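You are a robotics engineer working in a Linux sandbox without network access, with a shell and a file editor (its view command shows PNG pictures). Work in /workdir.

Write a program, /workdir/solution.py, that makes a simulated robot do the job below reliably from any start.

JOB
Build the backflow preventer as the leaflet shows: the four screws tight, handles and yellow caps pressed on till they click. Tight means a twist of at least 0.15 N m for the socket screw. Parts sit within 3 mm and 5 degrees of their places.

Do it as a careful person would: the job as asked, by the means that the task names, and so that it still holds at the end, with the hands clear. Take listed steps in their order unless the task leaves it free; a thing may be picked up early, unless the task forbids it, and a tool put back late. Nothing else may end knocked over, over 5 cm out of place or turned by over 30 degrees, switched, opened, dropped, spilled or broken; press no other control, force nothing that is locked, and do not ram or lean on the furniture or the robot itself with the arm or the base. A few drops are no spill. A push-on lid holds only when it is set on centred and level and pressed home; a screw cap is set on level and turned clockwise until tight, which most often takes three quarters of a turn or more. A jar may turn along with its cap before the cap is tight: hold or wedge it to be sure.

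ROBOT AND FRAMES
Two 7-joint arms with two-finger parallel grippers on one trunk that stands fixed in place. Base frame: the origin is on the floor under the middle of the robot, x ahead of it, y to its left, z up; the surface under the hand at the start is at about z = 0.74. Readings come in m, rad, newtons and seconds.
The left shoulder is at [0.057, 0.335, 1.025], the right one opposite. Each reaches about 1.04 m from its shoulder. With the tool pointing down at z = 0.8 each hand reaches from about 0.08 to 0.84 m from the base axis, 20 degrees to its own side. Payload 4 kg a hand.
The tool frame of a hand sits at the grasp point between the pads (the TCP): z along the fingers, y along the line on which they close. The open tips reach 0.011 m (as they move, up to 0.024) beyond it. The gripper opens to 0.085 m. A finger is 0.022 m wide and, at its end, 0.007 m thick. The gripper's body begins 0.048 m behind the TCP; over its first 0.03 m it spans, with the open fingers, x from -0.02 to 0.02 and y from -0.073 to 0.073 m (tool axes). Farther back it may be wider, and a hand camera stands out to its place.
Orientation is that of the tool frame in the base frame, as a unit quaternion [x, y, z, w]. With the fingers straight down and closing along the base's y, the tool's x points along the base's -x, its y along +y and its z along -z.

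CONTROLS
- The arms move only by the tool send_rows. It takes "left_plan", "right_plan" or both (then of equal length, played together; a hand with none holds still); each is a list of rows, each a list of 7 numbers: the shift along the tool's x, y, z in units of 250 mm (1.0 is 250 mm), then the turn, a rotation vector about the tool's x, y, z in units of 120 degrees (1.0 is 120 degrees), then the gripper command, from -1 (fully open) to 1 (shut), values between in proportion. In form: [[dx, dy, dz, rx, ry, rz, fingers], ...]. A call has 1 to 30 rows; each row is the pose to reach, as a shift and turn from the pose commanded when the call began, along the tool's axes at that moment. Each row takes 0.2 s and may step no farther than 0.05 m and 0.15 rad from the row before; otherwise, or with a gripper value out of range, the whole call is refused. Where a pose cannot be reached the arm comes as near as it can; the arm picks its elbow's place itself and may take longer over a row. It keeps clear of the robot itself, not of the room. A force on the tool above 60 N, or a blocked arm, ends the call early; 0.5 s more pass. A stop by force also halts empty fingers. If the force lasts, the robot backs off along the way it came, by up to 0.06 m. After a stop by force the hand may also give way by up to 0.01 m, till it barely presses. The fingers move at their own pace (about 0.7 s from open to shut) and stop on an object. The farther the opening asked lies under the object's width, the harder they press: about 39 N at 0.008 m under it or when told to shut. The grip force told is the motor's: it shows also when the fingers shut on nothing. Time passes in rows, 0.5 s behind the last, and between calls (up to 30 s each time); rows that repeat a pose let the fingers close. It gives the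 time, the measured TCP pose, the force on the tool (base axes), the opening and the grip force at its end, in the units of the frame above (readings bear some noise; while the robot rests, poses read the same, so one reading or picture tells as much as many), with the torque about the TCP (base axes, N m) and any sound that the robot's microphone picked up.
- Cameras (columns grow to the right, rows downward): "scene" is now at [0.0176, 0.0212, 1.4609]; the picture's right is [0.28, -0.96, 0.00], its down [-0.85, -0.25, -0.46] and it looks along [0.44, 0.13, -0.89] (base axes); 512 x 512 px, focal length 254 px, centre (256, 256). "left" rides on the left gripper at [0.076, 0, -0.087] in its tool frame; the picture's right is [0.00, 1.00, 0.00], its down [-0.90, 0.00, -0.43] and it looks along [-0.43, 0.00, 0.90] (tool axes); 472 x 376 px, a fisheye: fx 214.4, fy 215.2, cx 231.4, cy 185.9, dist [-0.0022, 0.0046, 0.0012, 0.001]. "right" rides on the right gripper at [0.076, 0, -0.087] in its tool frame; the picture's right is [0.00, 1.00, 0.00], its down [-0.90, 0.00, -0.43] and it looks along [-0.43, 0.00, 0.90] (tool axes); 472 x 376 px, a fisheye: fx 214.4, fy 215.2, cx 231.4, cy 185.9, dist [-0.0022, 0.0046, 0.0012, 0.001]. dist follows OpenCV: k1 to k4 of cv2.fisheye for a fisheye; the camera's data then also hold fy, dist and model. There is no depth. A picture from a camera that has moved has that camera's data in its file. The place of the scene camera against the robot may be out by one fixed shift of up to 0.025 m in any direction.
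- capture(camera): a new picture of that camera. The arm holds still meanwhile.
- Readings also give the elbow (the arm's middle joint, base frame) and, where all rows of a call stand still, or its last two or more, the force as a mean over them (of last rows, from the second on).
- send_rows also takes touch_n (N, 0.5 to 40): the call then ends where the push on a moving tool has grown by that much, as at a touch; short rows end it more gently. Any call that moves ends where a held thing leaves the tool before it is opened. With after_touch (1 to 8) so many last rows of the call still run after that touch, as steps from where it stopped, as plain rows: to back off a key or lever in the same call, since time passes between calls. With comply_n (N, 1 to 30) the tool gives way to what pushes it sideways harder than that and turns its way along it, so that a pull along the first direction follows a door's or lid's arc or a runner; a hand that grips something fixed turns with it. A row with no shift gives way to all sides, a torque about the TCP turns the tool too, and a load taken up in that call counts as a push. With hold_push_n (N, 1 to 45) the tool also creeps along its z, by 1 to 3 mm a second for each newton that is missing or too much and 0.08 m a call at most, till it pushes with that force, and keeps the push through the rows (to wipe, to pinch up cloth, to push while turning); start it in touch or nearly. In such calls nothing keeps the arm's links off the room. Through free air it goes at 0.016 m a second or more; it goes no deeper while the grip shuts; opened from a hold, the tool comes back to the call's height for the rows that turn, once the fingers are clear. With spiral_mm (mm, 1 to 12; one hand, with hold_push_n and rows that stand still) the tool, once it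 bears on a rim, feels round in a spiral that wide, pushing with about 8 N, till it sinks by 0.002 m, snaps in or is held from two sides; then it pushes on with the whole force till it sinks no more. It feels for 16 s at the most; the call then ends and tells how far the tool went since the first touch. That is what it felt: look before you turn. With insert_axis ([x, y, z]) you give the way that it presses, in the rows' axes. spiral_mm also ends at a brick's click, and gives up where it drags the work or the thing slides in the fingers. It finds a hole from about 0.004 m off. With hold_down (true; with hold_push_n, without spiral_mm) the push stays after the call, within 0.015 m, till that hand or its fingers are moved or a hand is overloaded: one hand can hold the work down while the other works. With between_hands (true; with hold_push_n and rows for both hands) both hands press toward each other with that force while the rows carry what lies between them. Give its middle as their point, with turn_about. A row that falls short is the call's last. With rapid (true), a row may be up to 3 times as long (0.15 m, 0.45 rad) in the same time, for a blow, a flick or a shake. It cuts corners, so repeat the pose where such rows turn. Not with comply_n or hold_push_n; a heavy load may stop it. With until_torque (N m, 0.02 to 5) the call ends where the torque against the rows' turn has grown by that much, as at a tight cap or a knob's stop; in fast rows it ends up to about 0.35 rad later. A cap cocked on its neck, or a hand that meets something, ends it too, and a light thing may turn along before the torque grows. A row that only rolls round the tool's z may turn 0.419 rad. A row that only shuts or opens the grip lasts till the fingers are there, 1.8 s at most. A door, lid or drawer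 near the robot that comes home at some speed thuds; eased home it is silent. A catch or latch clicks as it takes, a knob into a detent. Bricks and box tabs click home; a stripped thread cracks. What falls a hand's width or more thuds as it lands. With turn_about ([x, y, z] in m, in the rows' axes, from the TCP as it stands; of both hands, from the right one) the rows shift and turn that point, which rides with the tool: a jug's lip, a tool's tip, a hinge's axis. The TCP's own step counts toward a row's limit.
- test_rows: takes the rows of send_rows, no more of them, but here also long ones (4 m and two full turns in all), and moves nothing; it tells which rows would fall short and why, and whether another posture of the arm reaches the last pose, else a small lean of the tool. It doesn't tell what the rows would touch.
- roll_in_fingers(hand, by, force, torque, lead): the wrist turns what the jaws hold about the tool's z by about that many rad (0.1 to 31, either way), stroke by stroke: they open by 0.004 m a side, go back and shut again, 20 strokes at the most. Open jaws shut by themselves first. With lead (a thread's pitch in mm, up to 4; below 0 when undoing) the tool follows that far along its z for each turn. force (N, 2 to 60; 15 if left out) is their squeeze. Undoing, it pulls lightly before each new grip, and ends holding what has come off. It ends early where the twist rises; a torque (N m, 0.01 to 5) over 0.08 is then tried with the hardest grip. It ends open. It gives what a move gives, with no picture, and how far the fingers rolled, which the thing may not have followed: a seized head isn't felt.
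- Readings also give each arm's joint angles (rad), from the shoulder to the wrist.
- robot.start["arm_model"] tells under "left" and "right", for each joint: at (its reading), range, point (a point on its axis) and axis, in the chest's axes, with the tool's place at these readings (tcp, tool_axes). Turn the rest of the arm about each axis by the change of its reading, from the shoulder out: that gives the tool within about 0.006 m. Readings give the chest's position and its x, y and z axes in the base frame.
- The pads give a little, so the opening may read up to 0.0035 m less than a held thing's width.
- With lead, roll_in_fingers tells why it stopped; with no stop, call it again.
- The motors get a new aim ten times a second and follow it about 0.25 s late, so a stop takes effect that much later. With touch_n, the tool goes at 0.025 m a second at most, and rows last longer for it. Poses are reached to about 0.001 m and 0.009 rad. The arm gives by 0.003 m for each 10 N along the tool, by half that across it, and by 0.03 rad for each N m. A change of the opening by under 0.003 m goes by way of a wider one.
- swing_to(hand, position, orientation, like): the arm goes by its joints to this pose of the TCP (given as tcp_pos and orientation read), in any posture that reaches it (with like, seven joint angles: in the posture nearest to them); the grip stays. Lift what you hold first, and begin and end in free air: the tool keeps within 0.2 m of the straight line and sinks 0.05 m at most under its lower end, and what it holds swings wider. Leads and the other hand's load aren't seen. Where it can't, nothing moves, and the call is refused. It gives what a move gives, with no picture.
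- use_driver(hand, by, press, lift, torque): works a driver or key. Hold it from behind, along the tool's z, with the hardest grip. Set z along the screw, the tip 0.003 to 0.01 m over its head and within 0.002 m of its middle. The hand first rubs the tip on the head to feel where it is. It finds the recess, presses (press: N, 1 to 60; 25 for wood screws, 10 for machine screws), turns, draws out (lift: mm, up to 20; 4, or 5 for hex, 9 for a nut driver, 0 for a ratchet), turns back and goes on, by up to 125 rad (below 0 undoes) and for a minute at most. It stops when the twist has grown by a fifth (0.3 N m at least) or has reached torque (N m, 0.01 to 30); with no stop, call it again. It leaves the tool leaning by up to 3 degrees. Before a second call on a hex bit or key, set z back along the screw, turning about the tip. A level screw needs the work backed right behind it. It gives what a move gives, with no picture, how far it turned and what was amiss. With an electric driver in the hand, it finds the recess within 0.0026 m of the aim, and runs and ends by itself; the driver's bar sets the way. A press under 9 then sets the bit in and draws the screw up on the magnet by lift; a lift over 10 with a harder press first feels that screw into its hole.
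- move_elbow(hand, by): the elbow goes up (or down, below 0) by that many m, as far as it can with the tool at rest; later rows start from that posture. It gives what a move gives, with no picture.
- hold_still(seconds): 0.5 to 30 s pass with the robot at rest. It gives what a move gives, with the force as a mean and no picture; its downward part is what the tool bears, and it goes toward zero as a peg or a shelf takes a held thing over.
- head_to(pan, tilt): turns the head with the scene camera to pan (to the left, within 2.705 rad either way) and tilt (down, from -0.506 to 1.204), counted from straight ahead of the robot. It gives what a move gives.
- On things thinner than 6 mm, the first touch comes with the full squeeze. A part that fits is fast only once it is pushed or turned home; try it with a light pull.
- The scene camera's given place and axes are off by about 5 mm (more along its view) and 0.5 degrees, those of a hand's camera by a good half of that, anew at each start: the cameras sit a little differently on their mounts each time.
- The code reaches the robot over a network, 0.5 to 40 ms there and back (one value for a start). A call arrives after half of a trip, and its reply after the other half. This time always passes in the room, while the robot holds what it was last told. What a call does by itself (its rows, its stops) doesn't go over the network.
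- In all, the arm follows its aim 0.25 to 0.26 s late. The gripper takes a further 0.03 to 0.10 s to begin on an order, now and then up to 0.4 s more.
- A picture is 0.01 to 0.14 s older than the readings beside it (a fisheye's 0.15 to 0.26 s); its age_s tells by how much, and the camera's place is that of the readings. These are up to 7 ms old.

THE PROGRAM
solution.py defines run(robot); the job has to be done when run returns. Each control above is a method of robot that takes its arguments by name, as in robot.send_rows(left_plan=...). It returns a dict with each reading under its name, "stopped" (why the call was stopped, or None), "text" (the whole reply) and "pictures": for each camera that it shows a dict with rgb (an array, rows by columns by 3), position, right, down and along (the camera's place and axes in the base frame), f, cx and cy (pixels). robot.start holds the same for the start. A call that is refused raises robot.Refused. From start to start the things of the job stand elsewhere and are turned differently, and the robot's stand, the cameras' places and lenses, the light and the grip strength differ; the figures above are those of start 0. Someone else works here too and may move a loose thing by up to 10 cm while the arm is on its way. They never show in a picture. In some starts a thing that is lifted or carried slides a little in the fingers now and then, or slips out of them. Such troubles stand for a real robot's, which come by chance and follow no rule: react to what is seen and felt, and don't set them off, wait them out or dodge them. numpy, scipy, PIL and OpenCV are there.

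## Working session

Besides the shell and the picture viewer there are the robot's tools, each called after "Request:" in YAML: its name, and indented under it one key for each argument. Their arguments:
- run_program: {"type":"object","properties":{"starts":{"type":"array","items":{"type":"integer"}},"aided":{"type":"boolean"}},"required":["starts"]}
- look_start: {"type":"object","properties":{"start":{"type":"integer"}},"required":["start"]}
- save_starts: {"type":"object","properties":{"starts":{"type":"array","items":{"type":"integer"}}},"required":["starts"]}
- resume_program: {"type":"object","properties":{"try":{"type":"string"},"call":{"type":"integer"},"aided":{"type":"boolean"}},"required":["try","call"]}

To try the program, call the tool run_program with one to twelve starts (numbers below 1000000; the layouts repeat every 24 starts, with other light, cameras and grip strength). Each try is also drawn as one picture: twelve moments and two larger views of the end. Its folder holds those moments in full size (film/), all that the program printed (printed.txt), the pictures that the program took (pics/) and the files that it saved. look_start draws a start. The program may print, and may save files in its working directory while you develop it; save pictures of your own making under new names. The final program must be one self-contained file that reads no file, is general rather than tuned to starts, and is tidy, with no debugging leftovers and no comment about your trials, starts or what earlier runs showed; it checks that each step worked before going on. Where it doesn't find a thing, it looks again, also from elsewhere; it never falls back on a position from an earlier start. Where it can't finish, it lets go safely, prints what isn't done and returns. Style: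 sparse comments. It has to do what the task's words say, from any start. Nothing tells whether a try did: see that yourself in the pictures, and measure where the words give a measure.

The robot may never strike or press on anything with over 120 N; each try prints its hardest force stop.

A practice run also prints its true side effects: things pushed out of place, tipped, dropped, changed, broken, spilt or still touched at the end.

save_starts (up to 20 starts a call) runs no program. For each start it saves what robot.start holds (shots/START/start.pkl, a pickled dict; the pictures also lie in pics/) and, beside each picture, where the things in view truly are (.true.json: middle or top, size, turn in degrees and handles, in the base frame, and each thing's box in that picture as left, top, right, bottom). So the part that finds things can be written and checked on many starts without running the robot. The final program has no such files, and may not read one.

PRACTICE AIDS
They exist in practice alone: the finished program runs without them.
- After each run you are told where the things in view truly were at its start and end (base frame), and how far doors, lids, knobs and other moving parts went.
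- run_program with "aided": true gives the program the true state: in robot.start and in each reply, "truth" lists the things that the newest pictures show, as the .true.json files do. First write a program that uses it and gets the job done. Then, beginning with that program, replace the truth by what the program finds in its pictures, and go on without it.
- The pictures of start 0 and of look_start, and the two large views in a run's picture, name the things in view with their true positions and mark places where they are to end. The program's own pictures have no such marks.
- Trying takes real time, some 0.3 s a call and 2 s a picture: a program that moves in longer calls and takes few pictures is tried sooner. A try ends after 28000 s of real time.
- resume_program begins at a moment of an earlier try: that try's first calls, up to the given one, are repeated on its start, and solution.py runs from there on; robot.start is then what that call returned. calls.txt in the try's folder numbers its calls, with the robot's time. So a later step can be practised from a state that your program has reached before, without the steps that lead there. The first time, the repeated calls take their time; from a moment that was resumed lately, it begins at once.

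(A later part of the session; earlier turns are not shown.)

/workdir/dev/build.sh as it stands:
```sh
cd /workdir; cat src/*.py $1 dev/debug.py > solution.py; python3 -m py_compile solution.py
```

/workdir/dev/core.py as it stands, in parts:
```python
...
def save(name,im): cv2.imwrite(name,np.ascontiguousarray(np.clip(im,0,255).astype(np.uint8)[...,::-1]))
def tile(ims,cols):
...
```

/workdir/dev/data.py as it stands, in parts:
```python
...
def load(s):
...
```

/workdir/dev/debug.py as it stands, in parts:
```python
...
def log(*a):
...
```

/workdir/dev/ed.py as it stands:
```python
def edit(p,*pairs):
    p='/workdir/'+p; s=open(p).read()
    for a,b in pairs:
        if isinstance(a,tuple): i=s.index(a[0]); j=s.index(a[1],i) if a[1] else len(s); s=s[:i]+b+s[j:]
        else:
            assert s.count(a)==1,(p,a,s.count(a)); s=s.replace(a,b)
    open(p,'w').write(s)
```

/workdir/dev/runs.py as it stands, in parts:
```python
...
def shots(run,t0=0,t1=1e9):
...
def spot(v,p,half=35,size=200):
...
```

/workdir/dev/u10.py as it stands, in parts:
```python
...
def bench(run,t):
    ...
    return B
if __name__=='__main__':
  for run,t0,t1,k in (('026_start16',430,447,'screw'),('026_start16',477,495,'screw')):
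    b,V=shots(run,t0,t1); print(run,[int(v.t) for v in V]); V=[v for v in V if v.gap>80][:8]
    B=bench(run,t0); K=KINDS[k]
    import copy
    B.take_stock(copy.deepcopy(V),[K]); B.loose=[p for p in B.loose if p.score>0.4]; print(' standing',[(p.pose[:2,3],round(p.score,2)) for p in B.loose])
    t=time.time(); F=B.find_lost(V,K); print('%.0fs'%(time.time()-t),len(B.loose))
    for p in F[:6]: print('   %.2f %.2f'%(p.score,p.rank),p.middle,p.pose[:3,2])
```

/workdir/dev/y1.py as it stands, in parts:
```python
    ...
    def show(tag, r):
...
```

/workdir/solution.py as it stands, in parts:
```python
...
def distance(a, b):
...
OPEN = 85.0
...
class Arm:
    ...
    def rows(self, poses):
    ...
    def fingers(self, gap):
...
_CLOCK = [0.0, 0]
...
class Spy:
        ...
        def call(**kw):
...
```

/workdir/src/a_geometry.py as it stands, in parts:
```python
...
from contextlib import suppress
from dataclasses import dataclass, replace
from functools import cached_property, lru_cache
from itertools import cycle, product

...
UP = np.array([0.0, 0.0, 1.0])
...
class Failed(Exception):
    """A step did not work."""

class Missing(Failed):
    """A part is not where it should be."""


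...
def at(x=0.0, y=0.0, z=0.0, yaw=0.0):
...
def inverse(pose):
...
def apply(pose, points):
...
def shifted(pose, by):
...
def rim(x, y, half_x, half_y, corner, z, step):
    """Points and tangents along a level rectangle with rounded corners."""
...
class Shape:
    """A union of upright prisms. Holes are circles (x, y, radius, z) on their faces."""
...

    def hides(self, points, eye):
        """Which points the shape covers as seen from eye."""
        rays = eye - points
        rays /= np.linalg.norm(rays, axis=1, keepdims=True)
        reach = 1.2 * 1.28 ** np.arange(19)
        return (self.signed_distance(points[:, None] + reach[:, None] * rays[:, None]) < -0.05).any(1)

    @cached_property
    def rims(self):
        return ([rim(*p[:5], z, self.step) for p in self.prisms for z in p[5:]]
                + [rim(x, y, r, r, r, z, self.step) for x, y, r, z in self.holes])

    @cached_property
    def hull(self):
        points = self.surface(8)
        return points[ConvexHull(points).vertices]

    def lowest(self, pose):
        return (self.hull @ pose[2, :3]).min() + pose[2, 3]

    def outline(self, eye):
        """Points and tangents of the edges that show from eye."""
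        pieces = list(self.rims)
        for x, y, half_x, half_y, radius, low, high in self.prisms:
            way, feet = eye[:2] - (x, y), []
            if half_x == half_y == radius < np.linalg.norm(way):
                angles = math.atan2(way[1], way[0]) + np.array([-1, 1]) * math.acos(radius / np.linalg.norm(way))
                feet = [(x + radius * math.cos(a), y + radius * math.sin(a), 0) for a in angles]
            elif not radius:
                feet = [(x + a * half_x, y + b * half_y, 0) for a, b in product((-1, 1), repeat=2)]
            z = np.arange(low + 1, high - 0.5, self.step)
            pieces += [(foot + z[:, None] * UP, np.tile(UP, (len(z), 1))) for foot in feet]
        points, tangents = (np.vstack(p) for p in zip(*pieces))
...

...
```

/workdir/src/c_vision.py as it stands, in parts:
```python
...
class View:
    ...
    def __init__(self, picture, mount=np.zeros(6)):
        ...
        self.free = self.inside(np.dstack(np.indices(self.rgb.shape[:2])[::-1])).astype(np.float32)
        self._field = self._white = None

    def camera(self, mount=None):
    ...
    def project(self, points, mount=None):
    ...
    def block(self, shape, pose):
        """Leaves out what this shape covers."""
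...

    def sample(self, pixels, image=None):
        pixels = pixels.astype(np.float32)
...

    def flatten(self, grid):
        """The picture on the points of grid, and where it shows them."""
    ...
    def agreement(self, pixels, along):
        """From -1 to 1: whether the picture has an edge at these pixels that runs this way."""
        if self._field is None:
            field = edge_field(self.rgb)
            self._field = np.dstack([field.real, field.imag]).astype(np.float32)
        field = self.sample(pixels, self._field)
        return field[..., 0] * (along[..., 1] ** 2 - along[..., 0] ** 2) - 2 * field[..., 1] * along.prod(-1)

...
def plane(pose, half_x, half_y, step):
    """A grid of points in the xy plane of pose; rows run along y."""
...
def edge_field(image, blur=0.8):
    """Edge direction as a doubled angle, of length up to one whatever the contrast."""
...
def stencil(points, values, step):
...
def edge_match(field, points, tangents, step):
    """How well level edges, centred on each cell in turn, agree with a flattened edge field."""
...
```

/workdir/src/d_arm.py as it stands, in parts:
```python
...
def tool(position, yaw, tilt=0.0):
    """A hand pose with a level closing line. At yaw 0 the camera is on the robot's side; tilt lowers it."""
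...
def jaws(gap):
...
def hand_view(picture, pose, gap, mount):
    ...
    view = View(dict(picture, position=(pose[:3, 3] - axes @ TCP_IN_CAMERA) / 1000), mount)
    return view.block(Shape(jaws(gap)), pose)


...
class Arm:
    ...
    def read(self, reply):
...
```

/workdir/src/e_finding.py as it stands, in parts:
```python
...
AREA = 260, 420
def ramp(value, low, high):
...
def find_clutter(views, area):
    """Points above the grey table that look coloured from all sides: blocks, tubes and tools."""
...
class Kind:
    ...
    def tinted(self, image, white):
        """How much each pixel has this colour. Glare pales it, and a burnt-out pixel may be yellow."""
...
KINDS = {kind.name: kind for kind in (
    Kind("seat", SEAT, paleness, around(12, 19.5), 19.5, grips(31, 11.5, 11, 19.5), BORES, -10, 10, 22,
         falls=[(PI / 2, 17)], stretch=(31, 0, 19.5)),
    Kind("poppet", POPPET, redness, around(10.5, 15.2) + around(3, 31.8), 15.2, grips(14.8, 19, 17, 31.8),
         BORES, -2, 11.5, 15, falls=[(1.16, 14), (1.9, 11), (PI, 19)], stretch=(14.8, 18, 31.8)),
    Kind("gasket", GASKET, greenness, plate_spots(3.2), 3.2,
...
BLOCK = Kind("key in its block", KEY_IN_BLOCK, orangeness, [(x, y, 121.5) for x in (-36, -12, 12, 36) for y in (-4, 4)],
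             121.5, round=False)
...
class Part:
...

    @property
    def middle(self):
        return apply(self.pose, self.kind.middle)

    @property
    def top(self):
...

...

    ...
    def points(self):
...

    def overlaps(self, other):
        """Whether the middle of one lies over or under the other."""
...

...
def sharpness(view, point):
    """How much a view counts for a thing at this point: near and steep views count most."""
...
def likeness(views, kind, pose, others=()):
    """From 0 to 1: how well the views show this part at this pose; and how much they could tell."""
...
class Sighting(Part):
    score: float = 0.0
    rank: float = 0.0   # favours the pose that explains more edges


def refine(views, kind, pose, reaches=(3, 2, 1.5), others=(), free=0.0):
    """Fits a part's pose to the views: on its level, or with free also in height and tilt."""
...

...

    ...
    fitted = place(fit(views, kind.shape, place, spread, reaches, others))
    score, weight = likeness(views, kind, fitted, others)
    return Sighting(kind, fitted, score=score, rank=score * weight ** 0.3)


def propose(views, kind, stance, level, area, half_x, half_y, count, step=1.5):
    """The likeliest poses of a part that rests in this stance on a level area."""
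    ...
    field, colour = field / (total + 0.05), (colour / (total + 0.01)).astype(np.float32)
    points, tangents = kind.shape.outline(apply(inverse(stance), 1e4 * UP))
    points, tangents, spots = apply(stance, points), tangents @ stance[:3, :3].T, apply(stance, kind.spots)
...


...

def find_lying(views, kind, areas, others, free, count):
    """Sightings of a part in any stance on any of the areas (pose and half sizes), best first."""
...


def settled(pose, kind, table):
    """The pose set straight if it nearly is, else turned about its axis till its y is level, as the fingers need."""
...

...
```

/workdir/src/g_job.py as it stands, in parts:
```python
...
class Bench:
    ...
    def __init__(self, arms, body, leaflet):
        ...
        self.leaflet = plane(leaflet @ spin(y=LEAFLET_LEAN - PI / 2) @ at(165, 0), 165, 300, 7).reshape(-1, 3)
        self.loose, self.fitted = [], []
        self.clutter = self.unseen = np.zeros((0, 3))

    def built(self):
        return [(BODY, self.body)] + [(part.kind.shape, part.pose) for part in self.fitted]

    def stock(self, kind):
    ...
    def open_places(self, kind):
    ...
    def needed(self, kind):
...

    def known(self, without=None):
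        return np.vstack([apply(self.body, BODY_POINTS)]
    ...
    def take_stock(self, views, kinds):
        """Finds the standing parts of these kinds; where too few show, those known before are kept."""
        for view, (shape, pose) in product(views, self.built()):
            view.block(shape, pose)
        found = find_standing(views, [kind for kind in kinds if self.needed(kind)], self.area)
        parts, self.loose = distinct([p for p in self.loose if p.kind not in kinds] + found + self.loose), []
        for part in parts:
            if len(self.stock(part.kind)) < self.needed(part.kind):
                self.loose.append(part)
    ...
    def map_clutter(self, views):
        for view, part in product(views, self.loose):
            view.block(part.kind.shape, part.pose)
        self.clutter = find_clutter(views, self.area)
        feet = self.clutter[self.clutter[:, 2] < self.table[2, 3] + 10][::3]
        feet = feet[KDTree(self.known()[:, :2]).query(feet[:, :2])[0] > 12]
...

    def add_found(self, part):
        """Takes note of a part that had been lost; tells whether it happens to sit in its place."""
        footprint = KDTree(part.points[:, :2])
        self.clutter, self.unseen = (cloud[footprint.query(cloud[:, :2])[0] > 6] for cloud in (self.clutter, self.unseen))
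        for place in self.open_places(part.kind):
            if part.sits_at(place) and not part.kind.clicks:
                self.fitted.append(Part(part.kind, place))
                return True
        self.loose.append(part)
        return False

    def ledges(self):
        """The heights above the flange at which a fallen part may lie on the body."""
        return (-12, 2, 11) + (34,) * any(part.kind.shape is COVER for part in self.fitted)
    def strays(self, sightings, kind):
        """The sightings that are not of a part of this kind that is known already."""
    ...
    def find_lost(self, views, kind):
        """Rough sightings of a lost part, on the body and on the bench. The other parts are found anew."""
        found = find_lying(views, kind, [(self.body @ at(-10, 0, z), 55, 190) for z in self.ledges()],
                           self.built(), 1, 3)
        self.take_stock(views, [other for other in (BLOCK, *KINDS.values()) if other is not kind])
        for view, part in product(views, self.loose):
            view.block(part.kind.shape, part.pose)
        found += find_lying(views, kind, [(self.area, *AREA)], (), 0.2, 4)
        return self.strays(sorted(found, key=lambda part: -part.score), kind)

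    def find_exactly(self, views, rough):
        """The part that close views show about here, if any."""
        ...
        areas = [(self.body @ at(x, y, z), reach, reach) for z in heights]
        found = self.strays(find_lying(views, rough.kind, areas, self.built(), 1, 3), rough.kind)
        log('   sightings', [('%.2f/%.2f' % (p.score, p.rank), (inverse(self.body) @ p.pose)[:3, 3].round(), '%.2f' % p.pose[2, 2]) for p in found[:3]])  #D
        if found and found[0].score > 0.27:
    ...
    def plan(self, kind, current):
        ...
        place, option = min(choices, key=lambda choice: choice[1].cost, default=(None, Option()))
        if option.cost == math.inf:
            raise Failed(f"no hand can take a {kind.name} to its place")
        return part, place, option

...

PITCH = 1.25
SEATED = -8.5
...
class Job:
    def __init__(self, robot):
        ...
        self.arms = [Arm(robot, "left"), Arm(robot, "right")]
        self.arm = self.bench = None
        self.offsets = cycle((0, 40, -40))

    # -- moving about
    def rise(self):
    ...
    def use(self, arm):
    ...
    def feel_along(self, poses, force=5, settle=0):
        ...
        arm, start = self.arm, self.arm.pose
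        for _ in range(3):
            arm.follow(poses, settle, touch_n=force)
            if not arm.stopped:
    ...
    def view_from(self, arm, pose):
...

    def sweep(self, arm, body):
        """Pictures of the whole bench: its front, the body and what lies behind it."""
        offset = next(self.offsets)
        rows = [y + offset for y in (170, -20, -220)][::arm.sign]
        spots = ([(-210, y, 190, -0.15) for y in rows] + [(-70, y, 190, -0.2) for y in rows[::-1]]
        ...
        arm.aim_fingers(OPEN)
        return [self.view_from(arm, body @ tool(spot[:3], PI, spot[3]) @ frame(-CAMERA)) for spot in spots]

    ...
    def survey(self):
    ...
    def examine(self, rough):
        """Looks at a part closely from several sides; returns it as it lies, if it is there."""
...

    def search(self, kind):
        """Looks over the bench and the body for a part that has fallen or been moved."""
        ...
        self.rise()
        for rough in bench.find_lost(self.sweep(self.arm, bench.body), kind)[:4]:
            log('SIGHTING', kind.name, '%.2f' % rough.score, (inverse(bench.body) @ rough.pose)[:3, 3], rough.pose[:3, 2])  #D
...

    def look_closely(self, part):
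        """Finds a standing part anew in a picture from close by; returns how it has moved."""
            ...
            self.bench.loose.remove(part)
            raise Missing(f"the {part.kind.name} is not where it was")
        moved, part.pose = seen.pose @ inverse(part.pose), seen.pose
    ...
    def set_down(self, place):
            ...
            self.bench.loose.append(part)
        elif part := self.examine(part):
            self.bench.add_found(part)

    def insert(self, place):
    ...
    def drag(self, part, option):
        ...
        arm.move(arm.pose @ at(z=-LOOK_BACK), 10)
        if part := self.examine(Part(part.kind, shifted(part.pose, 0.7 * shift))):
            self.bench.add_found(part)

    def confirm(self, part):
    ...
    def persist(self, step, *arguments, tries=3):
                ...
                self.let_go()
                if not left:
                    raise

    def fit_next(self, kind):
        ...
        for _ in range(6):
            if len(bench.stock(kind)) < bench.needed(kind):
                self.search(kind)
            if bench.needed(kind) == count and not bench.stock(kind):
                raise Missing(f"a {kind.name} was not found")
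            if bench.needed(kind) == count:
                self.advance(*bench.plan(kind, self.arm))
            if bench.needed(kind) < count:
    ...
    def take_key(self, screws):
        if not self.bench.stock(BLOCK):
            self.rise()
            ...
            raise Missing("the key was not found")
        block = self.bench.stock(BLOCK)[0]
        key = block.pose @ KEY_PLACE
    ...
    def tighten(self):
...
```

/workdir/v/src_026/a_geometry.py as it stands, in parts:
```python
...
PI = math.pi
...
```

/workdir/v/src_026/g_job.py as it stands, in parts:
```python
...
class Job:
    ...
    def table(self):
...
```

View /workdir/v/a.png

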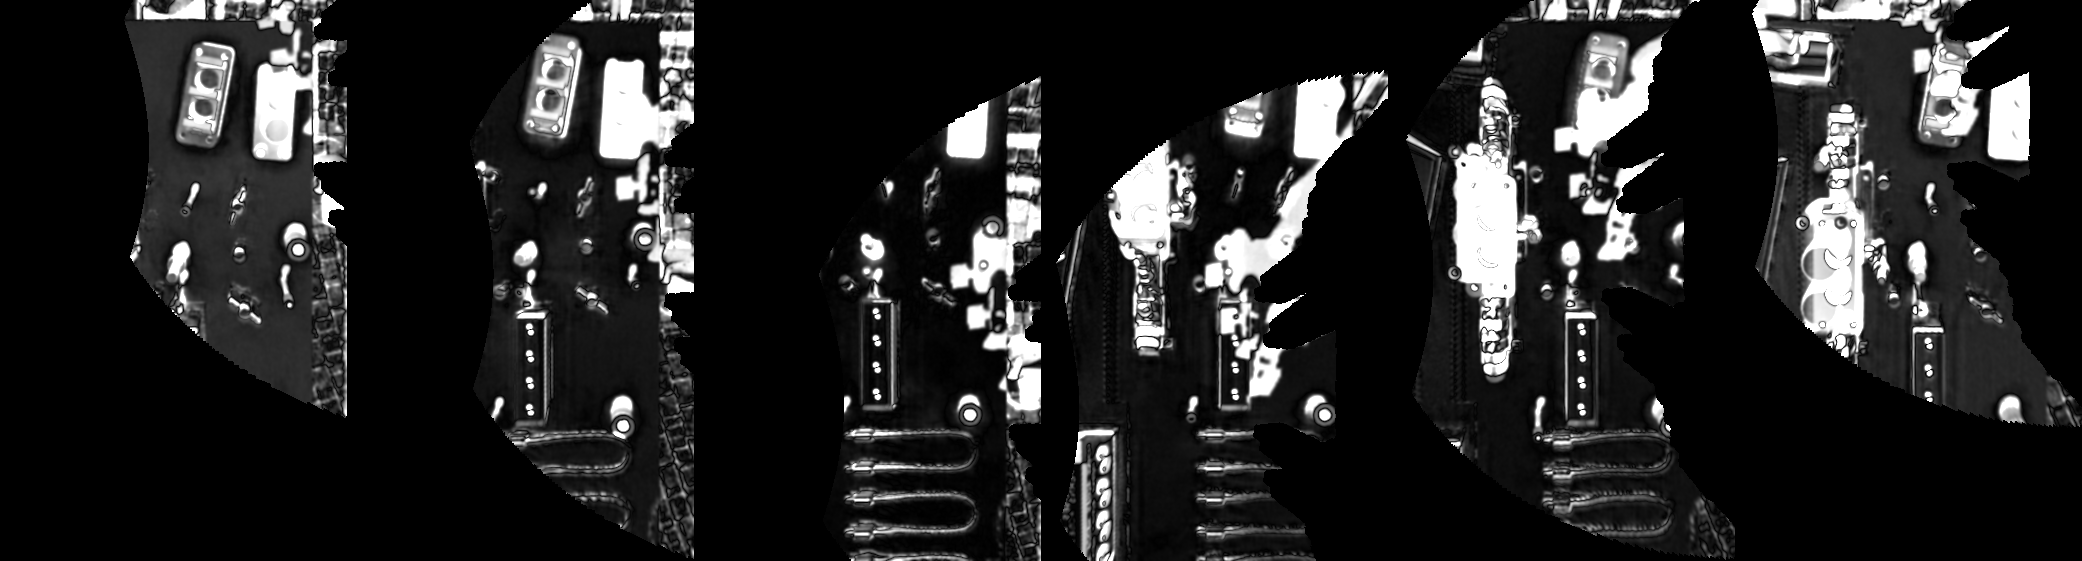

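```bash
cd /workdir && python3 - <<'E'
import sys; sys.path.insert(0,'dev')
from ed import edit
edit('src/a_geometry.py',('from dataclasses import','from copy import copy\nfrom dataclasses import'))
edit('src/c_vision.py',
('''        self._field = self._white = None
''',''),
(('''    @property
    def white(self):''','    def sample('),'''    @cached_property
    def white(self):
        """The colour of the table: the median of the greyish pixels."""
        pixels = self.rgb[::3, ::3][self.free[::3, ::3] > 0]
        return np.median(pixels[np.ptp(pixels, axis=1) <= 0.35 * pixels.max(1)], 0)

    @cached_property
    def field(self):
        field = edge_field(self.rgb)
        return np.dstack([field.real, field.imag]).astype(np.float32)

    def without(self, things):
        """The same picture without what these shapes cover at their poses."""
        covered = np.zeros(self.free.shape, np.uint8)
        for shape, pose in things:
            for prism in shape.prisms:
                levels = np.linspace(prism[5], prism[6], 2 + int((prism[6] - prism[5]) / 2))
                for polygon in self.project(apply(pose, rim(*prism[:5], 0, 3)[0] + levels[:, None, None] * UP)):
                    cv2.fillPoly(covered, [polygon.round().astype(np.int32)], 1)
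        view = copy(self)
        view.free, view.blockers = self.free * (1 - cv2.dilate(covered, np.ones((3, 3)))), self.blockers + things
        return view

'''),
('''        if self._field is None:
            field = edge_field(self.rgb)
            self._field = np.dstack([field.real, field.imag]).astype(np.float32)
        field = self.sample(pixels, self._field)
''','''        field = self.sample(pixels, self.field)
'''))
edit('src/d_arm.py',('view.block(Shape(jaws(gap)), pose)','view.without([(Shape(jaws(gap)), pose)])'))
edit('src/e_finding.py',
(('def propose(','    points, tangents = kind.shape.outline(apply(inverse(stance)'),'''def overlay(views, kind, grid):
    """The edges and the part's colour on a level grid, averaged over the views."""
    field = colour = total = np.zeros(grid.shape[:2])
    for view in views:
        image, seen = view.flatten(grid)
        weight = ndimage.binary_erosion(seen, iterations=2) * sharpness(view, grid)
        field, total = field + weight * edge_field(image, 1.0), total + weight
        colour = colour + weight * kind.tinted(image, view.white)
    return field / (total + 0.05), (colour / (total + 0.01)).astype(np.float32)


def propose(views, kind, stance, level, area, half_x, half_y, count, before=(), step=1.5):
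    """The likeliest poses of a part that rests in this stance on a level area and was not there before."""
    grid = plane(area @ at(z=level), half_x, half_y, step)
    field, colour = overlay(views, kind, grid)
    field = field - 0.8 * overlay(before, kind, grid)[0]
'''),
(('def find_lying(','def settled'),'''def find_lying(views, before, kind, areas, others, free, count):
    """Sightings of a part in any stance on any of the areas (pose and half sizes), less what the views before show."""
    poses = [pose for (area, *size), stance in product(areas, kind.stances)
             for pose in propose(views, kind, *stance, area, *size, count, before)]
    poses.sort(key=lambda pose: -likeness(views, kind, pose, others)[0])
    found = [refine(views, kind, pose, (4, 3, 2, 1.5), others, free) for pose in poses[:5 * count]]
    for part in found:
        part.score -= 0.8 * likeness(before, kind, part.pose, others)[0]
    return sorted((part for part in found if part.score > 0.12), key=lambda part: -part.score * part.weight ** 0.3)


'''),
('''    rank: float = 0.0   # favours the pose that explains more edges
''','''    weight: float = 0.0     # how many edges it explains, and how sharply
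'''),
('''    score, weight = likeness(views, kind, fitted, others)
    return Sighting(kind, fitted, score=score, rank=score * weight ** 0.3)
''','''    return Sighting(kind, fitted, False, *likeness(views, kind, fitted, others))
'''),
('''    def overlaps(self, other):''','''    @property
    def placed(self):
        return self.kind.shape, self.pose

    def overlaps(self, other):'''))
edit('src/g_job.py',
('self.loose, self.fitted = [], []\n','self.loose, self.fitted, self.before = [], [], []\n'),
('[(part.kind.shape, part.pose) for part in self.fitted]','[part.placed for part in self.fitted]'),
('''        for view, (shape, pose) in product(views, self.built()):
            view.block(shape, pose)
''','''        views = [view.without(self.built()) for view in views]
'''),
('''        for view, part in product(views, self.loose):
            view.block(part.kind.shape, part.pose)
        self.clutter = find_clutter(views, self.area)
''','''        views = [view.without([part.placed for part in self.loose]) for view in views]
        self.before = views[:8]
        self.clutter = find_clutter([view.without(self.built()) for view in views], self.area)
'''),
(('        found = find_lying(views, kind, [(self.body @ at(-10','        return self.strays(sorted'),'''        self.take_stock(views, [other for other in (BLOCK, *KINDS.values()) if other is not kind])
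        views = [view.without([part.placed for part in self.loose]) for view in views]
        ledges = [(self.body @ at(-10, 0, z), 55, 190) for z in self.ledges()]
        found = find_lying(views, self.before, kind, ledges, self.built(), 1, 3)
        views, before = ([view.without(self.built()) for view in some] for some in (views, self.before))
        found += find_lying(views, before, kind, [(self.area, *AREA)], [], 0.2, 4)
'''),
('find_lying(views, rough.kind, areas, self.built(), 1, 3)','find_lying(views, [], rough.kind, areas, self.built(), 1, 3)'),
("(p.score, p.rank)","(p.score, p.weight)"),
('''        for rough in bench.find_lost(self.sweep(self.arm, bench.body), kind)[:4]:''','''        for rough in bench.find_lost(self.sweep(self.scout, bench.body, offset), kind)[:4]:'''),
('    def search(self, kind):','    def search(self, kind, offset):'),
('''    def sweep(self, arm, body):
        """Pictures of the whole bench: its front, the body and what lies behind it."""
        offset = next(self.offsets)
''','''    def sweep(self, arm, body, offset):
        """Pictures of the whole bench: its front, the body and what lies behind it."""
'''),
('''        for _ in range(3):
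            views = self.sweep(first, guess)''','''        for offset in OFFSETS:
            views = self.sweep(first, guess, offset)'''),
)
E
grep -n "offsets\|sweep\|search" src/g_job.py
```

```text
257:        self.offsets = cycle((0, 40, -40))
308:    def sweep(self, arm, body, offset):
341:            views = self.sweep(first, guess, offset)
374:    def search(self, kind, offset):
378:        for rough in bench.find_lost(self.sweep(self.scout, bench.body, offset), kind)[:4]:
586:        """Fits one part, after as many searches and moves on the bench as that takes."""
591:                self.search(kind)
648:            self.bench.take_stock(self.sweep(self.arm, self.bench.body), [BLOCK])
```

```bash
cd /workdir && sed -i 's/raise Missing(/raise Failed(/' src/*.py && python3 - <<'E'
import sys; sys.path.insert(0,'dev')
from ed import edit
edit('src/a_geometry.py',('''class Missing(Failed):
    """A part is not where it should be."""''','''class Lost(Failed):
    """A part is nowhere to be seen."""'''),('import cycle, product','import product'))
edit('src/g_job.py',
('''        self.arm = self.bench = None
        self.offsets = cycle((0, 40, -40))
''','''        self.arm = self.scout = self.bench = None
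'''),
('PITCH = 1.25','OFFSETS = 0, 40, -40\nPITCH = 1.25'),
('''        for offset in OFFSETS:
            views = self.sweep(first, guess, offset)''','''        self.scout = first
        for offset in OFFSETS:
            views = self.sweep(guess, offset)'''),
('''    def sweep(self, arm, body, offset):
        """Pictures of the whole bench: its front, the body and what lies behind it."""
''','''    def sweep(self, body, offset):
        """Pictures of the whole bench: its front, the body and what lies behind it."""
        arm = self.scout
        self.use(arm)
        self.rise()
'''),
(('    def search(self, kind, offset):','    def look_closely'),'''    def search(self, kind):
        """Looks over the bench and the body for parts of this kind that have fallen or been moved."""
        bench = self.bench
        for offset in OFFSETS:
            if bench.lacks(kind) and kind is BLOCK:
                bench.take_stock(self.sweep(bench.body, offset), [kind])
            elif bench.lacks(kind):
                for rough in bench.find_lost(self.sweep(bench.body, offset), kind)[:3]:
                    log('SIGHTING', kind.name, '%.2f' % rough.score, rough.middle, rough.pose[:3, 2])  #D
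                    if bench.lacks(kind):
                        bench.add_found(self.examine(rough))
        if bench.lacks(kind):
            raise Lost(f"a {kind.name} was not found")

'''),
('''    def known(self, without=None):''','''    def lacks(self, kind):
        return len(self.stock(kind)) < self.needed(kind)

    def known(self, without=None):'''),
('if len(self.stock(part.kind)) < self.needed(part.kind):','if self.lacks(part.kind):'),
(('    def add_found(','    def ledges'),'''    def add_found(self, part):
        """Takes note of a part that was looked for, if it was found. It may happen to sit in its place."""
        if part:
            footprint = KDTree(part.points[:, :2])
            self.clutter, self.unseen = (cloud[footprint.query(cloud[:, :2])[0] > 6]
                                         for cloud in (self.clutter, self.unseen))
            place = next(filter(part.sits_at, self.open_places(part.kind)), None)
            if place is None or part.kind.clicks:
                self.loose.append(part)
            else:
                self.fitted.append(Part(part.kind, place))

'''),
('''        elif part := self.examine(part):
            self.bench.add_found(part)
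''','''        else:
            self.bench.add_found(self.examine(part))
'''),
('''        if part := self.examine(Part(part.kind, shifted(part.pose, 0.7 * shift))):
            self.bench.add_found(part)
''','''        self.bench.add_found(self.examine(Part(part.kind, shifted(part.pose, 0.7 * shift))))
'''),
('''        if option.cost == math.inf:
            raise Failed(f"no hand can take a {kind.name} to its place")''','''        if option.cost == math.inf:
            self.loose.remove(part)
            raise Failed(f"no hand can take a {kind.name} to its place")'''),
('                if not left:\n','                if not left or isinstance(trouble, Lost):\n'),
(('''            if len(bench.stock(kind)) < bench.needed(kind):
                self.search(kind)''','''            if bench.needed(kind) == count:
                self.advance'''),'''            self.search(kind)
'''),
(('        if not self.bench.stock(BLOCK):','        block = self.bench.stock(BLOCK)[0]'),'''        self.search(BLOCK)
'''))
E
python3 - <<'E'
import re
s=open('/workdir/dev/u10.py').read()
s=s[:s.index("if __name__")]+'''if __name__=='__main__':
  for run,t0,t1,k in (('026_start16',430,447,'screw'),('026_start16',477,495,'screw'),('026_start23',1160,1180,'handle'))[int(sys.argv[1])::2]:
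    b,V=shots(run,t0,t1); V=[v for v in V if v.gap>80][:8]; V0=shots(run,0,120)[1]
    B=bench(run,t0); K=KINDS[k]; F=B.fitted; B.fitted=[]; B.take_stock(V0[:15],[BLOCK,*KINDS.values()]); B.map_clutter(V0[:15]); B.fitted=F; B.loose=[]
    B.take_stock(V,[K]); B.loose=[p for p in B.loose if p.score>0.4]; print(' standing',[(p.pose[:2,3],round(p.score,2)) for p in B.loose])
    t=time.time(); F=B.find_lost(V,K); print('%.0fs'%(time.time()-t),len(B.loose))
    for p in F[:6]: print('   %.2f %.2f'%(p.score,p.weight),p.middle,p.pose[:3,2])
'''
open('/workdir/dev/u10.py','w').write(s)
E
export OMP_NUM_THREADS=1 OPENBLAS_NUM_THREADS=1; (timeout 550 python3 dev/u10.py 0 > v/o1.txt 2>&1 & timeout 550 python3 dev/u10.py 1 > v/o2.txt 2>&1; wait); cat v/o1.txt v/o2.txt
```

```text
 standing []
91s 6
   0.36 169.93 [506.66 302.64 745.37] [-0.98 -0.03 -0.19]
   0.29 172.76 [631.03 287.56 786.7 ] [-1.   -0.04 -0.05]
   0.29 114.58 [633.75 319.14 780.1 ] [-0.99 -0.   -0.16]
   0.27 296.80 [643.94 -36.26 819.24] [ 0.01 -0.03 -1.  ]
   0.25 136.17 [498.33 349.24 744.78] [-0.99 -0.15 -0.08]
   0.24 99.24 [490.63 397.62 741.97] [-0.98 -0.1  -0.19]
 standing []
93s 4
   0.49 242.30 [456.48 148.64 747.7 ] [ 0.77 -0.62 -0.13]
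 standing []
90s 6
   0.30 292.76 [631.05 293.83 828.2 ] [ 0.06 -0.02 -1.  ]
   0.27 277.35 [604.79 156.09 821.79] [-0.08  0.95 -0.29]
   0.26 166.25 [498.71 346.27 746.27] [-0.99 -0.1  -0.07]
   0.25 126.37 [490.85 395.15 742.4 ] [-0.98 -0.11 -0.18]
   0.24 263.59 [542.16  38.77 753.86] [ 0.01  0.05 -1.  ]
   0.23 231.31 [630.29 316.03 801.83] [ 0.22  0.03 -0.97]
```

```bash
cd /workdir && cat > dev/u12.py <<'E'
from u10 import *
run='026_start16'; b,V0=shots(run,0,100); b,V=shots(run,430,447); B=bench(run,430); K=KINDS['screw']
F=B.fitted; B.fitted=[]; B.take_stock(V0[:15],[BLOCK,*KINDS.values()]); B.map_clutter(V0[:15]); B.fitted=F; B.loose=[]
B.take_stock(V, [other for other in (BLOCK, *KINDS.values()) if other is not K]); print([(p.kind.name,p.pose[:2,3].round()) for p in B.loose])
pickle.dump((b,[p.pose for p in F]),open('v/x.pkl','wb'))
V=[v.without([p.placed for p in B.loose]+B.built()) for v in V]; Bf=[v.without(B.built()) for v in B.before]
t=time.time(); P=propose(V,K,*K.stances[1],B.area,*AREA,14,Bf); print(time.time()-t)
for p,q in zip(P[::2],P[1::2]): print(apply(p,K.middle),'%.2f %.2f'%(likeness(V,K,p)[0],likeness(V,K,q)[0]),'%.2f'%likeness(Bf,K,p)[0])
g=plane(B.area@at(z=6),*AREA,1.5); f,c=overlay(V,K,g); f0,c0=overlay(Bf,K,g)
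save('v/a.png',tile([255*np.abs(f),255*np.abs(f0),255*np.abs(f-0.8*f0),255*c],4))
E
export OMP_NUM_THREADS=1 OPENBLAS_NUM_THREADS=1; timeout 550 python3 dev/u12.py
```

```text
[('cap', array([592., 222.])), ('cap', array([455., 121.])), ('cap', array([577.,  56.])), ('key in its block', array([704., 390.])), ('handle', array([448.,  44.])), ('handle', array([457., 190.]))]
4.540478467941284
[504.83 302.56 744.9 ] 0.18 0.03 0.14
[497.32 349.05 744.9 ] 0.23 0.04 0.13
[488.32 395.55 744.9 ] 0.14 0.02 0.07
[312.83 338.52 744.9 ] 0.04 0.08 0.00
[512.32 352.06 744.9 ] 0.20 0.02 0.19
[ 722.43 -241.91  744.9 ] 0.23 0.09 0.00
[336.85 196.03 744.9 ] 0.08 0.05 0.00
[416.3  460.04 744.9 ] 0.07 0.14 0.00
[336.86 163.03 744.9 ] 0.04 0.12 0.00
[332.32 394.03 744.9 ] 0.02 0.04 0.00
[519.83 304.06 744.9 ] 0.16 0.02 0.13
[324.81 425.52 744.9 ] 0.00 0.00 0.00
[503.32 397.06 744.9 ] 0.12 0.00 0.09
[383.31 445.03 744.9 ] 0.04 0.00 0.00
```

View /workdir/v/a.png

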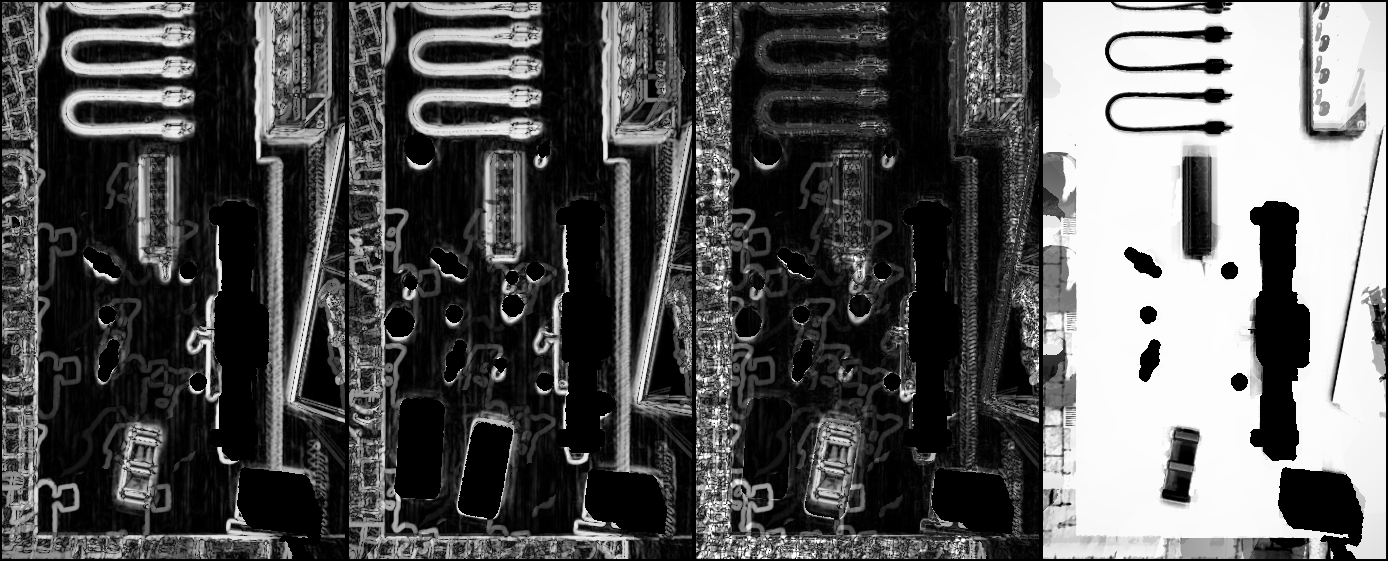

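```bash
cd /workdir && cat > dev/u12.py <<'E'
from u10 import *
run='026_start16'; b,V0=shots(run,0,100); B=bench(run,430); K=KINDS['screw']
for t0,t1 in ((430,447),(477,495)):
  b,V=shots(run,t0,t1)
  V=[v.without(B.built()) for v in V]; Bf=[v.without(B.built()) for v in V0[:8]]
  stance,level=K.stances[1]; step=1.5
  for lv in (6,4):
    g=plane(B.area@at(z=lv),*AREA,1.5); f,c=overlay(V,K,g); f0,c0=overlay(Bf,K,g)
    points, tangents = K.shape.outline(apply(inverse(stance), 1e4 * UP)); points, tangents, spots = apply(stance, points), tangents @ stance[:3, :3].T, apply(stance, K.spots)
    yaws=np.arange(0,2*PI,3/16.5); L=points[:,1]>0; near=np.linalg.norm(g[...,:2]-(543.5,50),axis=2)<5
    def maps(f):
        a=np.array([edge_match(f,apply(at(yaw=y),points[L]),apply(at(yaw=y),tangents[L]),step) for y in yaws]); b_=np.array([edge_match(f,apply(at(yaw=y),points[~L]),apply(at(yaw=y),tangents[~L]),step) for y in yaws]); return a,b_
    a,b_=maps(f); a0,b0=maps(f0); T=ramp(np.array([cv2.filter2D(c,-1,stencil(apply(at(yaw=y),spots),1,step).real.astype(np.float32)) for y in yaws]),0.1,0.7)
    busy=ndimage.gaussian_filter(np.abs(f0),10)
    for name,S in (('plain',(a+b_)/2),('min',np.minimum(a,b_)),('sub',(a+b_-0.8*np.maximum(a0+b0,0))/2),('minsub',np.minimum(a,b_)-0.8*np.maximum(np.minimum(a0,b0),0)),('minbusy',np.minimum(a,b_)-0.5*busy)):
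        best=(S*T).max(0); pk=best[(best==ndimage.maximum_filter(best,9))]; v=best[near].max()
        print(t0,lv,name,'%.2f'%v,'rank',(pk>v).sum(),np.sort(pk)[::-1][:3])
E
export OMP_NUM_THREADS=1 OPENBLAS_NUM_THREADS=1; timeout 550 python3 dev/u12.py
```

```text
430 6 plain 0.24 rank 30 [0.32 0.32 0.32]
430 6 min 0.22 rank 22 [0.3  0.3  0.29]
430 6 sub 0.24 rank 3 [0.27 0.27 0.26]
430 6 minsub 0.21 rank 10 [0.29 0.29 0.26]
430 6 minbusy 0.07 rank 37 [0.14 0.14 0.13]
430 4 plain 0.25 rank 23 [0.32 0.32 0.32]
430 4 min 0.24 rank 21 [0.32 0.3  0.29]
430 4 sub 0.25 rank 2 [0.25 0.25 0.25]
430 4 minsub 0.23 rank 6 [0.25 0.25 0.25]
430 4 minbusy 0.08 rank 29 [0.14 0.13 0.13]
477 6 plain 0.19 rank 108 [0.31 0.3  0.3 ]
477 6 min 0.17 rank 93 [0.29 0.29 0.29]
477 6 sub 0.18 rank 35 [0.25 0.24 0.24]
477 6 minsub 0.17 rank 36 [0.27 0.24 0.24]
477 6 minbusy 0.04 rank 130 [0.14 0.13 0.13]
477 4 plain 0.21 rank 58 [0.32 0.32 0.32]
477 4 min 0.20 rank 47 [0.31 0.3  0.29]
477 4 sub 0.19 rank 26 [0.24 0.24 0.23]
477 4 minsub 0.20 rank 14 [0.26 0.25 0.24]
477 4 minbusy 0.05 rank 124 [0.15 0.13 0.12]
```

```bash
cd /workdir && python3 - <<'E'
import sys; sys.path.insert(0,'dev')
from ed import edit
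edit('src/e_finding.py',
(('def overlay(','def propose('),'''def change(view, earlier, grid):
    """From 0 to 1 on a grid: where a view differs from an earlier one."""
    (now, seen), (then, seen_then) = view.flatten(grid), earlier.flatten(grid)
    both = seen & seen_then
    ratio = ndimage.gaussian_filter(np.log((np.maximum(now, 0) + 25) / (np.maximum(then, 0) + 25)), (1, 1, 0))
    ratio -= np.median(ratio[both], 0) if both.any() else 0
    return ndimage.maximum_filter(np.where(both, ramp(np.abs(ratio).max(2), 0.1, 0.25), 1), 3)


def overlay(views, before, kind, grid):
    """The new edges and the part's colour on a level grid, averaged over the views."""
    field = colour = total = np.zeros(grid.shape[:2])
    for view, earlier in zip_longest(views, before):
        image, seen = view.flatten(grid)
        weight = ndimage.binary_erosion(seen, iterations=2) * sharpness(view, grid)
        field = field + weight * edge_field(image, 1.0) * (change(view, earlier, grid) if earlier else 1)
        colour, total = colour + weight * kind.tinted(image, view.white), total + weight
    return field / (total + 0.05), (colour / (total + 0.01)).astype(np.float32)


'''),
('''    field, colour = overlay(views, kind, grid)
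    field = field - 0.8 * overlay(before, kind, grid)[0]
''','''    field, colour = overlay(views, before, kind, grid)
'''))
edit('src/a_geometry.py',('import product','import product, zip_longest'))
E
cat > dev/u12.py <<'E'
from u10 import *
run='026_start16'; b,V0=shots(run,0,100); B=bench(run,430); K=KINDS['screw']
F=B.fitted; B.fitted=[]; B.take_stock(V0[:15],[BLOCK,*KINDS.values()]); B.map_clutter(V0[:15]); B.fitted=F; B.loose=[p for p in B.loose if p.kind.name in ('cap','handle',BLOCK.name)]
ims=[]
for t0,t1 in ((430,447),(477,495)):
  b,V=shots(run,t0,t1)
  V=[v.without([p.placed for p in B.loose]+B.built()) for v in V]; Bf=[v.without(B.built()) for v in B.before]
  t=time.time(); P=propose(V,K,*K.stances[1],B.area,*AREA,10,Bf); print(time.time()-t)
  for p,q in zip(P[::2],P[1::2]): print(apply(p,K.middle),'%.2f %.2f'%(likeness(V,K,p)[0],likeness(V,K,q)[0]),'%.2f'%likeness(Bf,K,p)[0])
  g=plane(B.area@at(z=6),*AREA,1.5); ims.append(255*np.abs(overlay(V,Bf,K,g)[0]))
save('v/a.png',tile(ims,4))
E
export OMP_NUM_THREADS=1 OPENBLAS_NUM_THREADS=1; timeout 550 python3 dev/u12.py
```

```text
3.7852561473846436
[504.83 302.56 744.9 ] 0.18 0.03 0.14
[497.32 349.05 744.9 ] 0.23 0.04 0.13
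[488.32 395.55 744.9 ] 0.14 0.02 0.07
[512.32 352.06 744.9 ] 0.20 0.02 0.19
[600.86 134.57 744.9 ] 0.11 0.06 0.05
[342.83 305.53 744.9 ] 0.26 0.18 0.05
[692.3  472.09 744.9 ] 0.12 0.07 0.00
[519.83 304.06 744.9 ] 0.16 0.02 0.13
[503.32 397.06 744.9 ] 0.12 0.00 0.09
[602.36 167.57 744.9 ] 0.26 0.00 0.09
4.521150827407837
[495.82 346.05 744.9 ] 0.16 0.02 0.28
[488.32 394.05 744.9 ] 0.21 0.00 0.07
[510.82 349.06 744.9 ] 0.18 0.06 0.21
[504.83 299.56 744.9 ] 0.13 0.02 0.10
[501.82 395.56 744.9 ] 0.20 0.00 0.11
[317.3  455.52 744.9 ] 0.09 0.08 0.00
[323.31 407.52 744.9 ] 0.00 0.02 0.00
[351.82 343.03 744.9 ] 0.18 0.10 0.04
[342.84 232.03 744.9 ] 0.16 0.13 0.04
[512.33 319.06 744.9 ] 0.16 0.02 0.05
```

View /workdir/v/a.png

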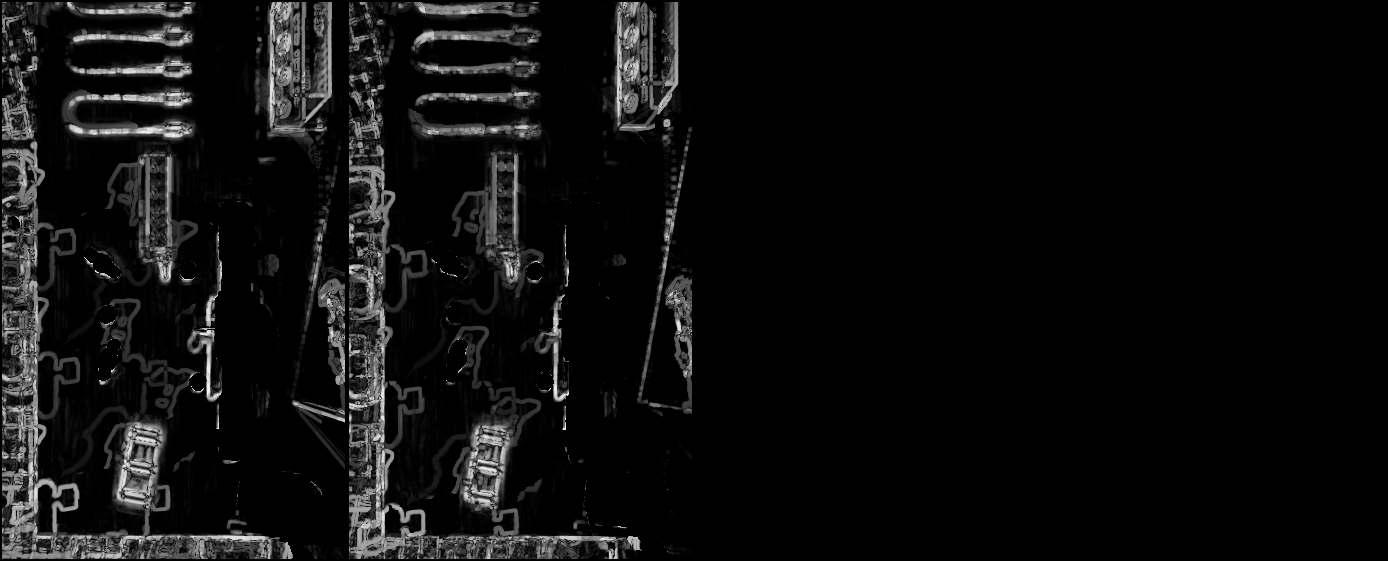

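```bash
cd /workdir && python3 - <<'E'
import sys; sys.path.insert(0,'dev')
from ed import edit
edit('src/e_finding.py',
('''    poses.sort(key=lambda pose: -likeness(views, kind, pose, others)[0])
''','''    poses.sort(key=lambda pose: 0.5 * likeness(before, kind, pose, others)[0] - likeness(views, kind, pose, others)[0])
'''),('poses[:5 * count]]','poses[:14]]'))
edit('src/g_job.py',('[(self.area, *AREA)], [], 0.2, 4)','[(self.area, *AREA)], [], 0.2, 30)'),
('''        self.scout = first
''','''        self.scout, self.guess = first, guess
'''),('self.arm = self.scout = self.bench = None','self.arm = self.scout = self.guess = self.bench = None'),
('views = self.sweep(guess, offset)','views = self.sweep(offset)'),
('def sweep(self, body, offset):','def sweep(self, offset):'),
('return [self.view_from(arm, body @ tool(spot[:3], PI','return [self.view_from(arm, self.guess @ tool(spot[:3], PI'),
('bench.take_stock(self.sweep(bench.body, offset)','bench.take_stock(self.sweep(offset)'),
('bench.find_lost(self.sweep(bench.body, offset)','bench.find_lost(self.sweep(offset)'))
E
export OMP_NUM_THREADS=1 OPENBLAS_NUM_THREADS=1; (timeout 550 python3 dev/u10.py 0 > v/o1.txt 2>&1 & timeout 550 python3 dev/u10.py 1 > v/o2.txt 2>&1; wait); cat v/o1.txt v/o2.txt
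```

```text
 standing []
131s 6
   0.48 210.32 [543.46  49.9  745.22] [-0.01 -0.98  0.22]
   0.34 117.84 [624.63  82.56 801.52] [0.2  0.06 0.98]
   0.31 307.86 [633.36 182.05 838.6 ] [-1.    0.05  0.02]
   0.30 247.37 [631.2  -26.68 803.42] [-1.    0.02  0.03]
   0.29 168.53 [628.73 312.93 807.14] [-0.98  0.06 -0.17]
   0.25 136.17 [498.33 349.24 744.78] [-0.99 -0.15 -0.08]
 standing []
107s 4
   0.48 245.35 [456.24 148.24 747.67] [ 0.76 -0.64 -0.13]
 standing []
129s 6
   0.41 166.92 [621.03 294.19 834.98] [-0.99  0.05 -0.1 ]
   0.32 127.57 [634.46  84.35 803.86] [-0.45 -0.08  0.89]
   0.27 85.57 [351.77 342.35 743.42] [ 0.19 -0.98 -0.09]
   0.25 218.66 [612.45 241.34 750.6 ] [ 0.04 -0.06 -1.  ]
   0.25 84.51 [343.15 333.   745.56] [ 0.01 -0.96  0.28]
   0.25 126.37 [490.85 395.15 742.4 ] [-0.98 -0.11 -0.18]
```

```bash
cd /workdir && ls shots | tr '\n' ' '; cat > dev/mkdrop.py <<'E'
import pickle,sys,json
# usage: mkdrop.py '{start: "seat*,poppet*", ...}'   (* = drop once, ! = the cornered one, T = tighten)
plan=eval(sys.argv[1]); table=[]
for s,todo in plan.items():
    st=pickle.load(open(f'/workdir/shots/{s}/start.pkl','rb')); table.append((list(st['left_tcp_pos'])+list(st['right_tcp_pos']),todo,s))
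open('/workdir/dev/drop.py','w').write('''

TABLE_ = %r
SEED_ = %s
_send = Arm.send
DROP = [None]
def send(self, rows, **options):
    if self.load and DROP[0] is not None:
        if DROP[0] < len(rows) and not options:
            k, DROP[0], load, self.load = DROP[0], None, self.load, None
            self.command, shut = float(1 - 2 * (load.width + 8) / OPEN), self.command
            plan = [[*map(float, row), shut if i < k else self.command] for i, row in enumerate(rows[:k + 3])]
            self.call(self.robot.send_rows, **{self.side + "_plan": plan})
            log('DROPPED', load.part.kind.name, (self.pose @ load.held)[:3, 3])
            self.fingers(load.width + 8)
            raise Failed('dropped')
        DROP[0] = max(DROP[0] - len(rows), 0)
    _send(self, rows, **options)
Arm.send = send
def build(self):
    here = np.array(list(self.robot.start['left_tcp_pos']) + list(self.robot.start['right_tcp_pos']))
    _, todo, s = min(TABLE_, key=lambda t: np.linalg.norm(here - t[0]))
    rng = np.random.default_rng(s + SEED_)
    self.survey()
    for item in todo.split(','):
        try:
            if item == 'T': self.tighten(); continue
            kind = KINDS[item.strip('*!')]
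            if '!' in item:
                part = min(self.bench.stock(kind), key=lambda p: distance(p.pose, self.bench.table))
                self.bench.fitted += [Part(kind, p) for p in self.bench.open_places(kind)[1:]]
                self.bench.loose = [p for p in self.bench.loose if p is part or p.kind is not kind]
            DROP[0] = int(rng.integers(3, 21)) if '*' in item else None
            log('ITEM', item, DROP[0])
            self.persist(self.fit_next, kind, tries=3)
            log('DONE', item)
        except Failed as trouble:
            log('GAVE UP', item, trouble); print('GAVE UP', item, trouble)
        if _CLOCK[0] > %s: break
Job.build = build
'''%(table,sys.argv[2],sys.argv[3]))
E
python3 dev/mkdrop.py '{0:"seat*,poppet*,seat*",1:"seat*,poppet*,seat*",3:"seat,poppet*,seat*",2:"cap!,handle*,cap*",9:"cap!,handle*",4:"cap*,handle*,cap*",5:"handle*,cap*,cap*",6:"gasket*,cover*,screw*",7:"gasket,cover*,screw*,screw*",8:"gasket*,cover,screw*,screw*",10:"gasket,cover,screw*,screw*",11:"gasket,cover,screw*,screw*"}' 1 620
sed -i 's/OFFSETS = 0, 40, -40/OFFSETS = 0, 40, -40\nOFFSETS = 0,  #D/' src/g_job.py
bash dev/build.sh dev/drop.py && python3 -m pyflakes solution.py 2>/dev/null | head; sed -n '/^class Job/,/def spot_body/p' src/g_job.py | head -20
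```

```text
0 1 10 11 12 13 14 15 16 17 18 19 2 20 21 22 23 3 4 5 6 7 8 9 class Job:
    def __init__(self, robot):
        self.robot = robot
        self.arms = [Arm(robot, "left"), Arm(robot, "right")]
        self.arm = self.scout = self.guess = self.bench = None

    # -- moving about

    def rise(self):
        arm = self.arm
        height = self.bench.overhead([arm.pose], arm.load)[0][2, 3] if self.bench else 0
        if arm.pose[2, 3] < height - 5:
            arm.level(height, 18)

    def use(self, arm):
        if self.arm not in (arm, None):
            self.rise()
            self.arm.glide(self.arm.rest_pose())
        self.arm = arm
```

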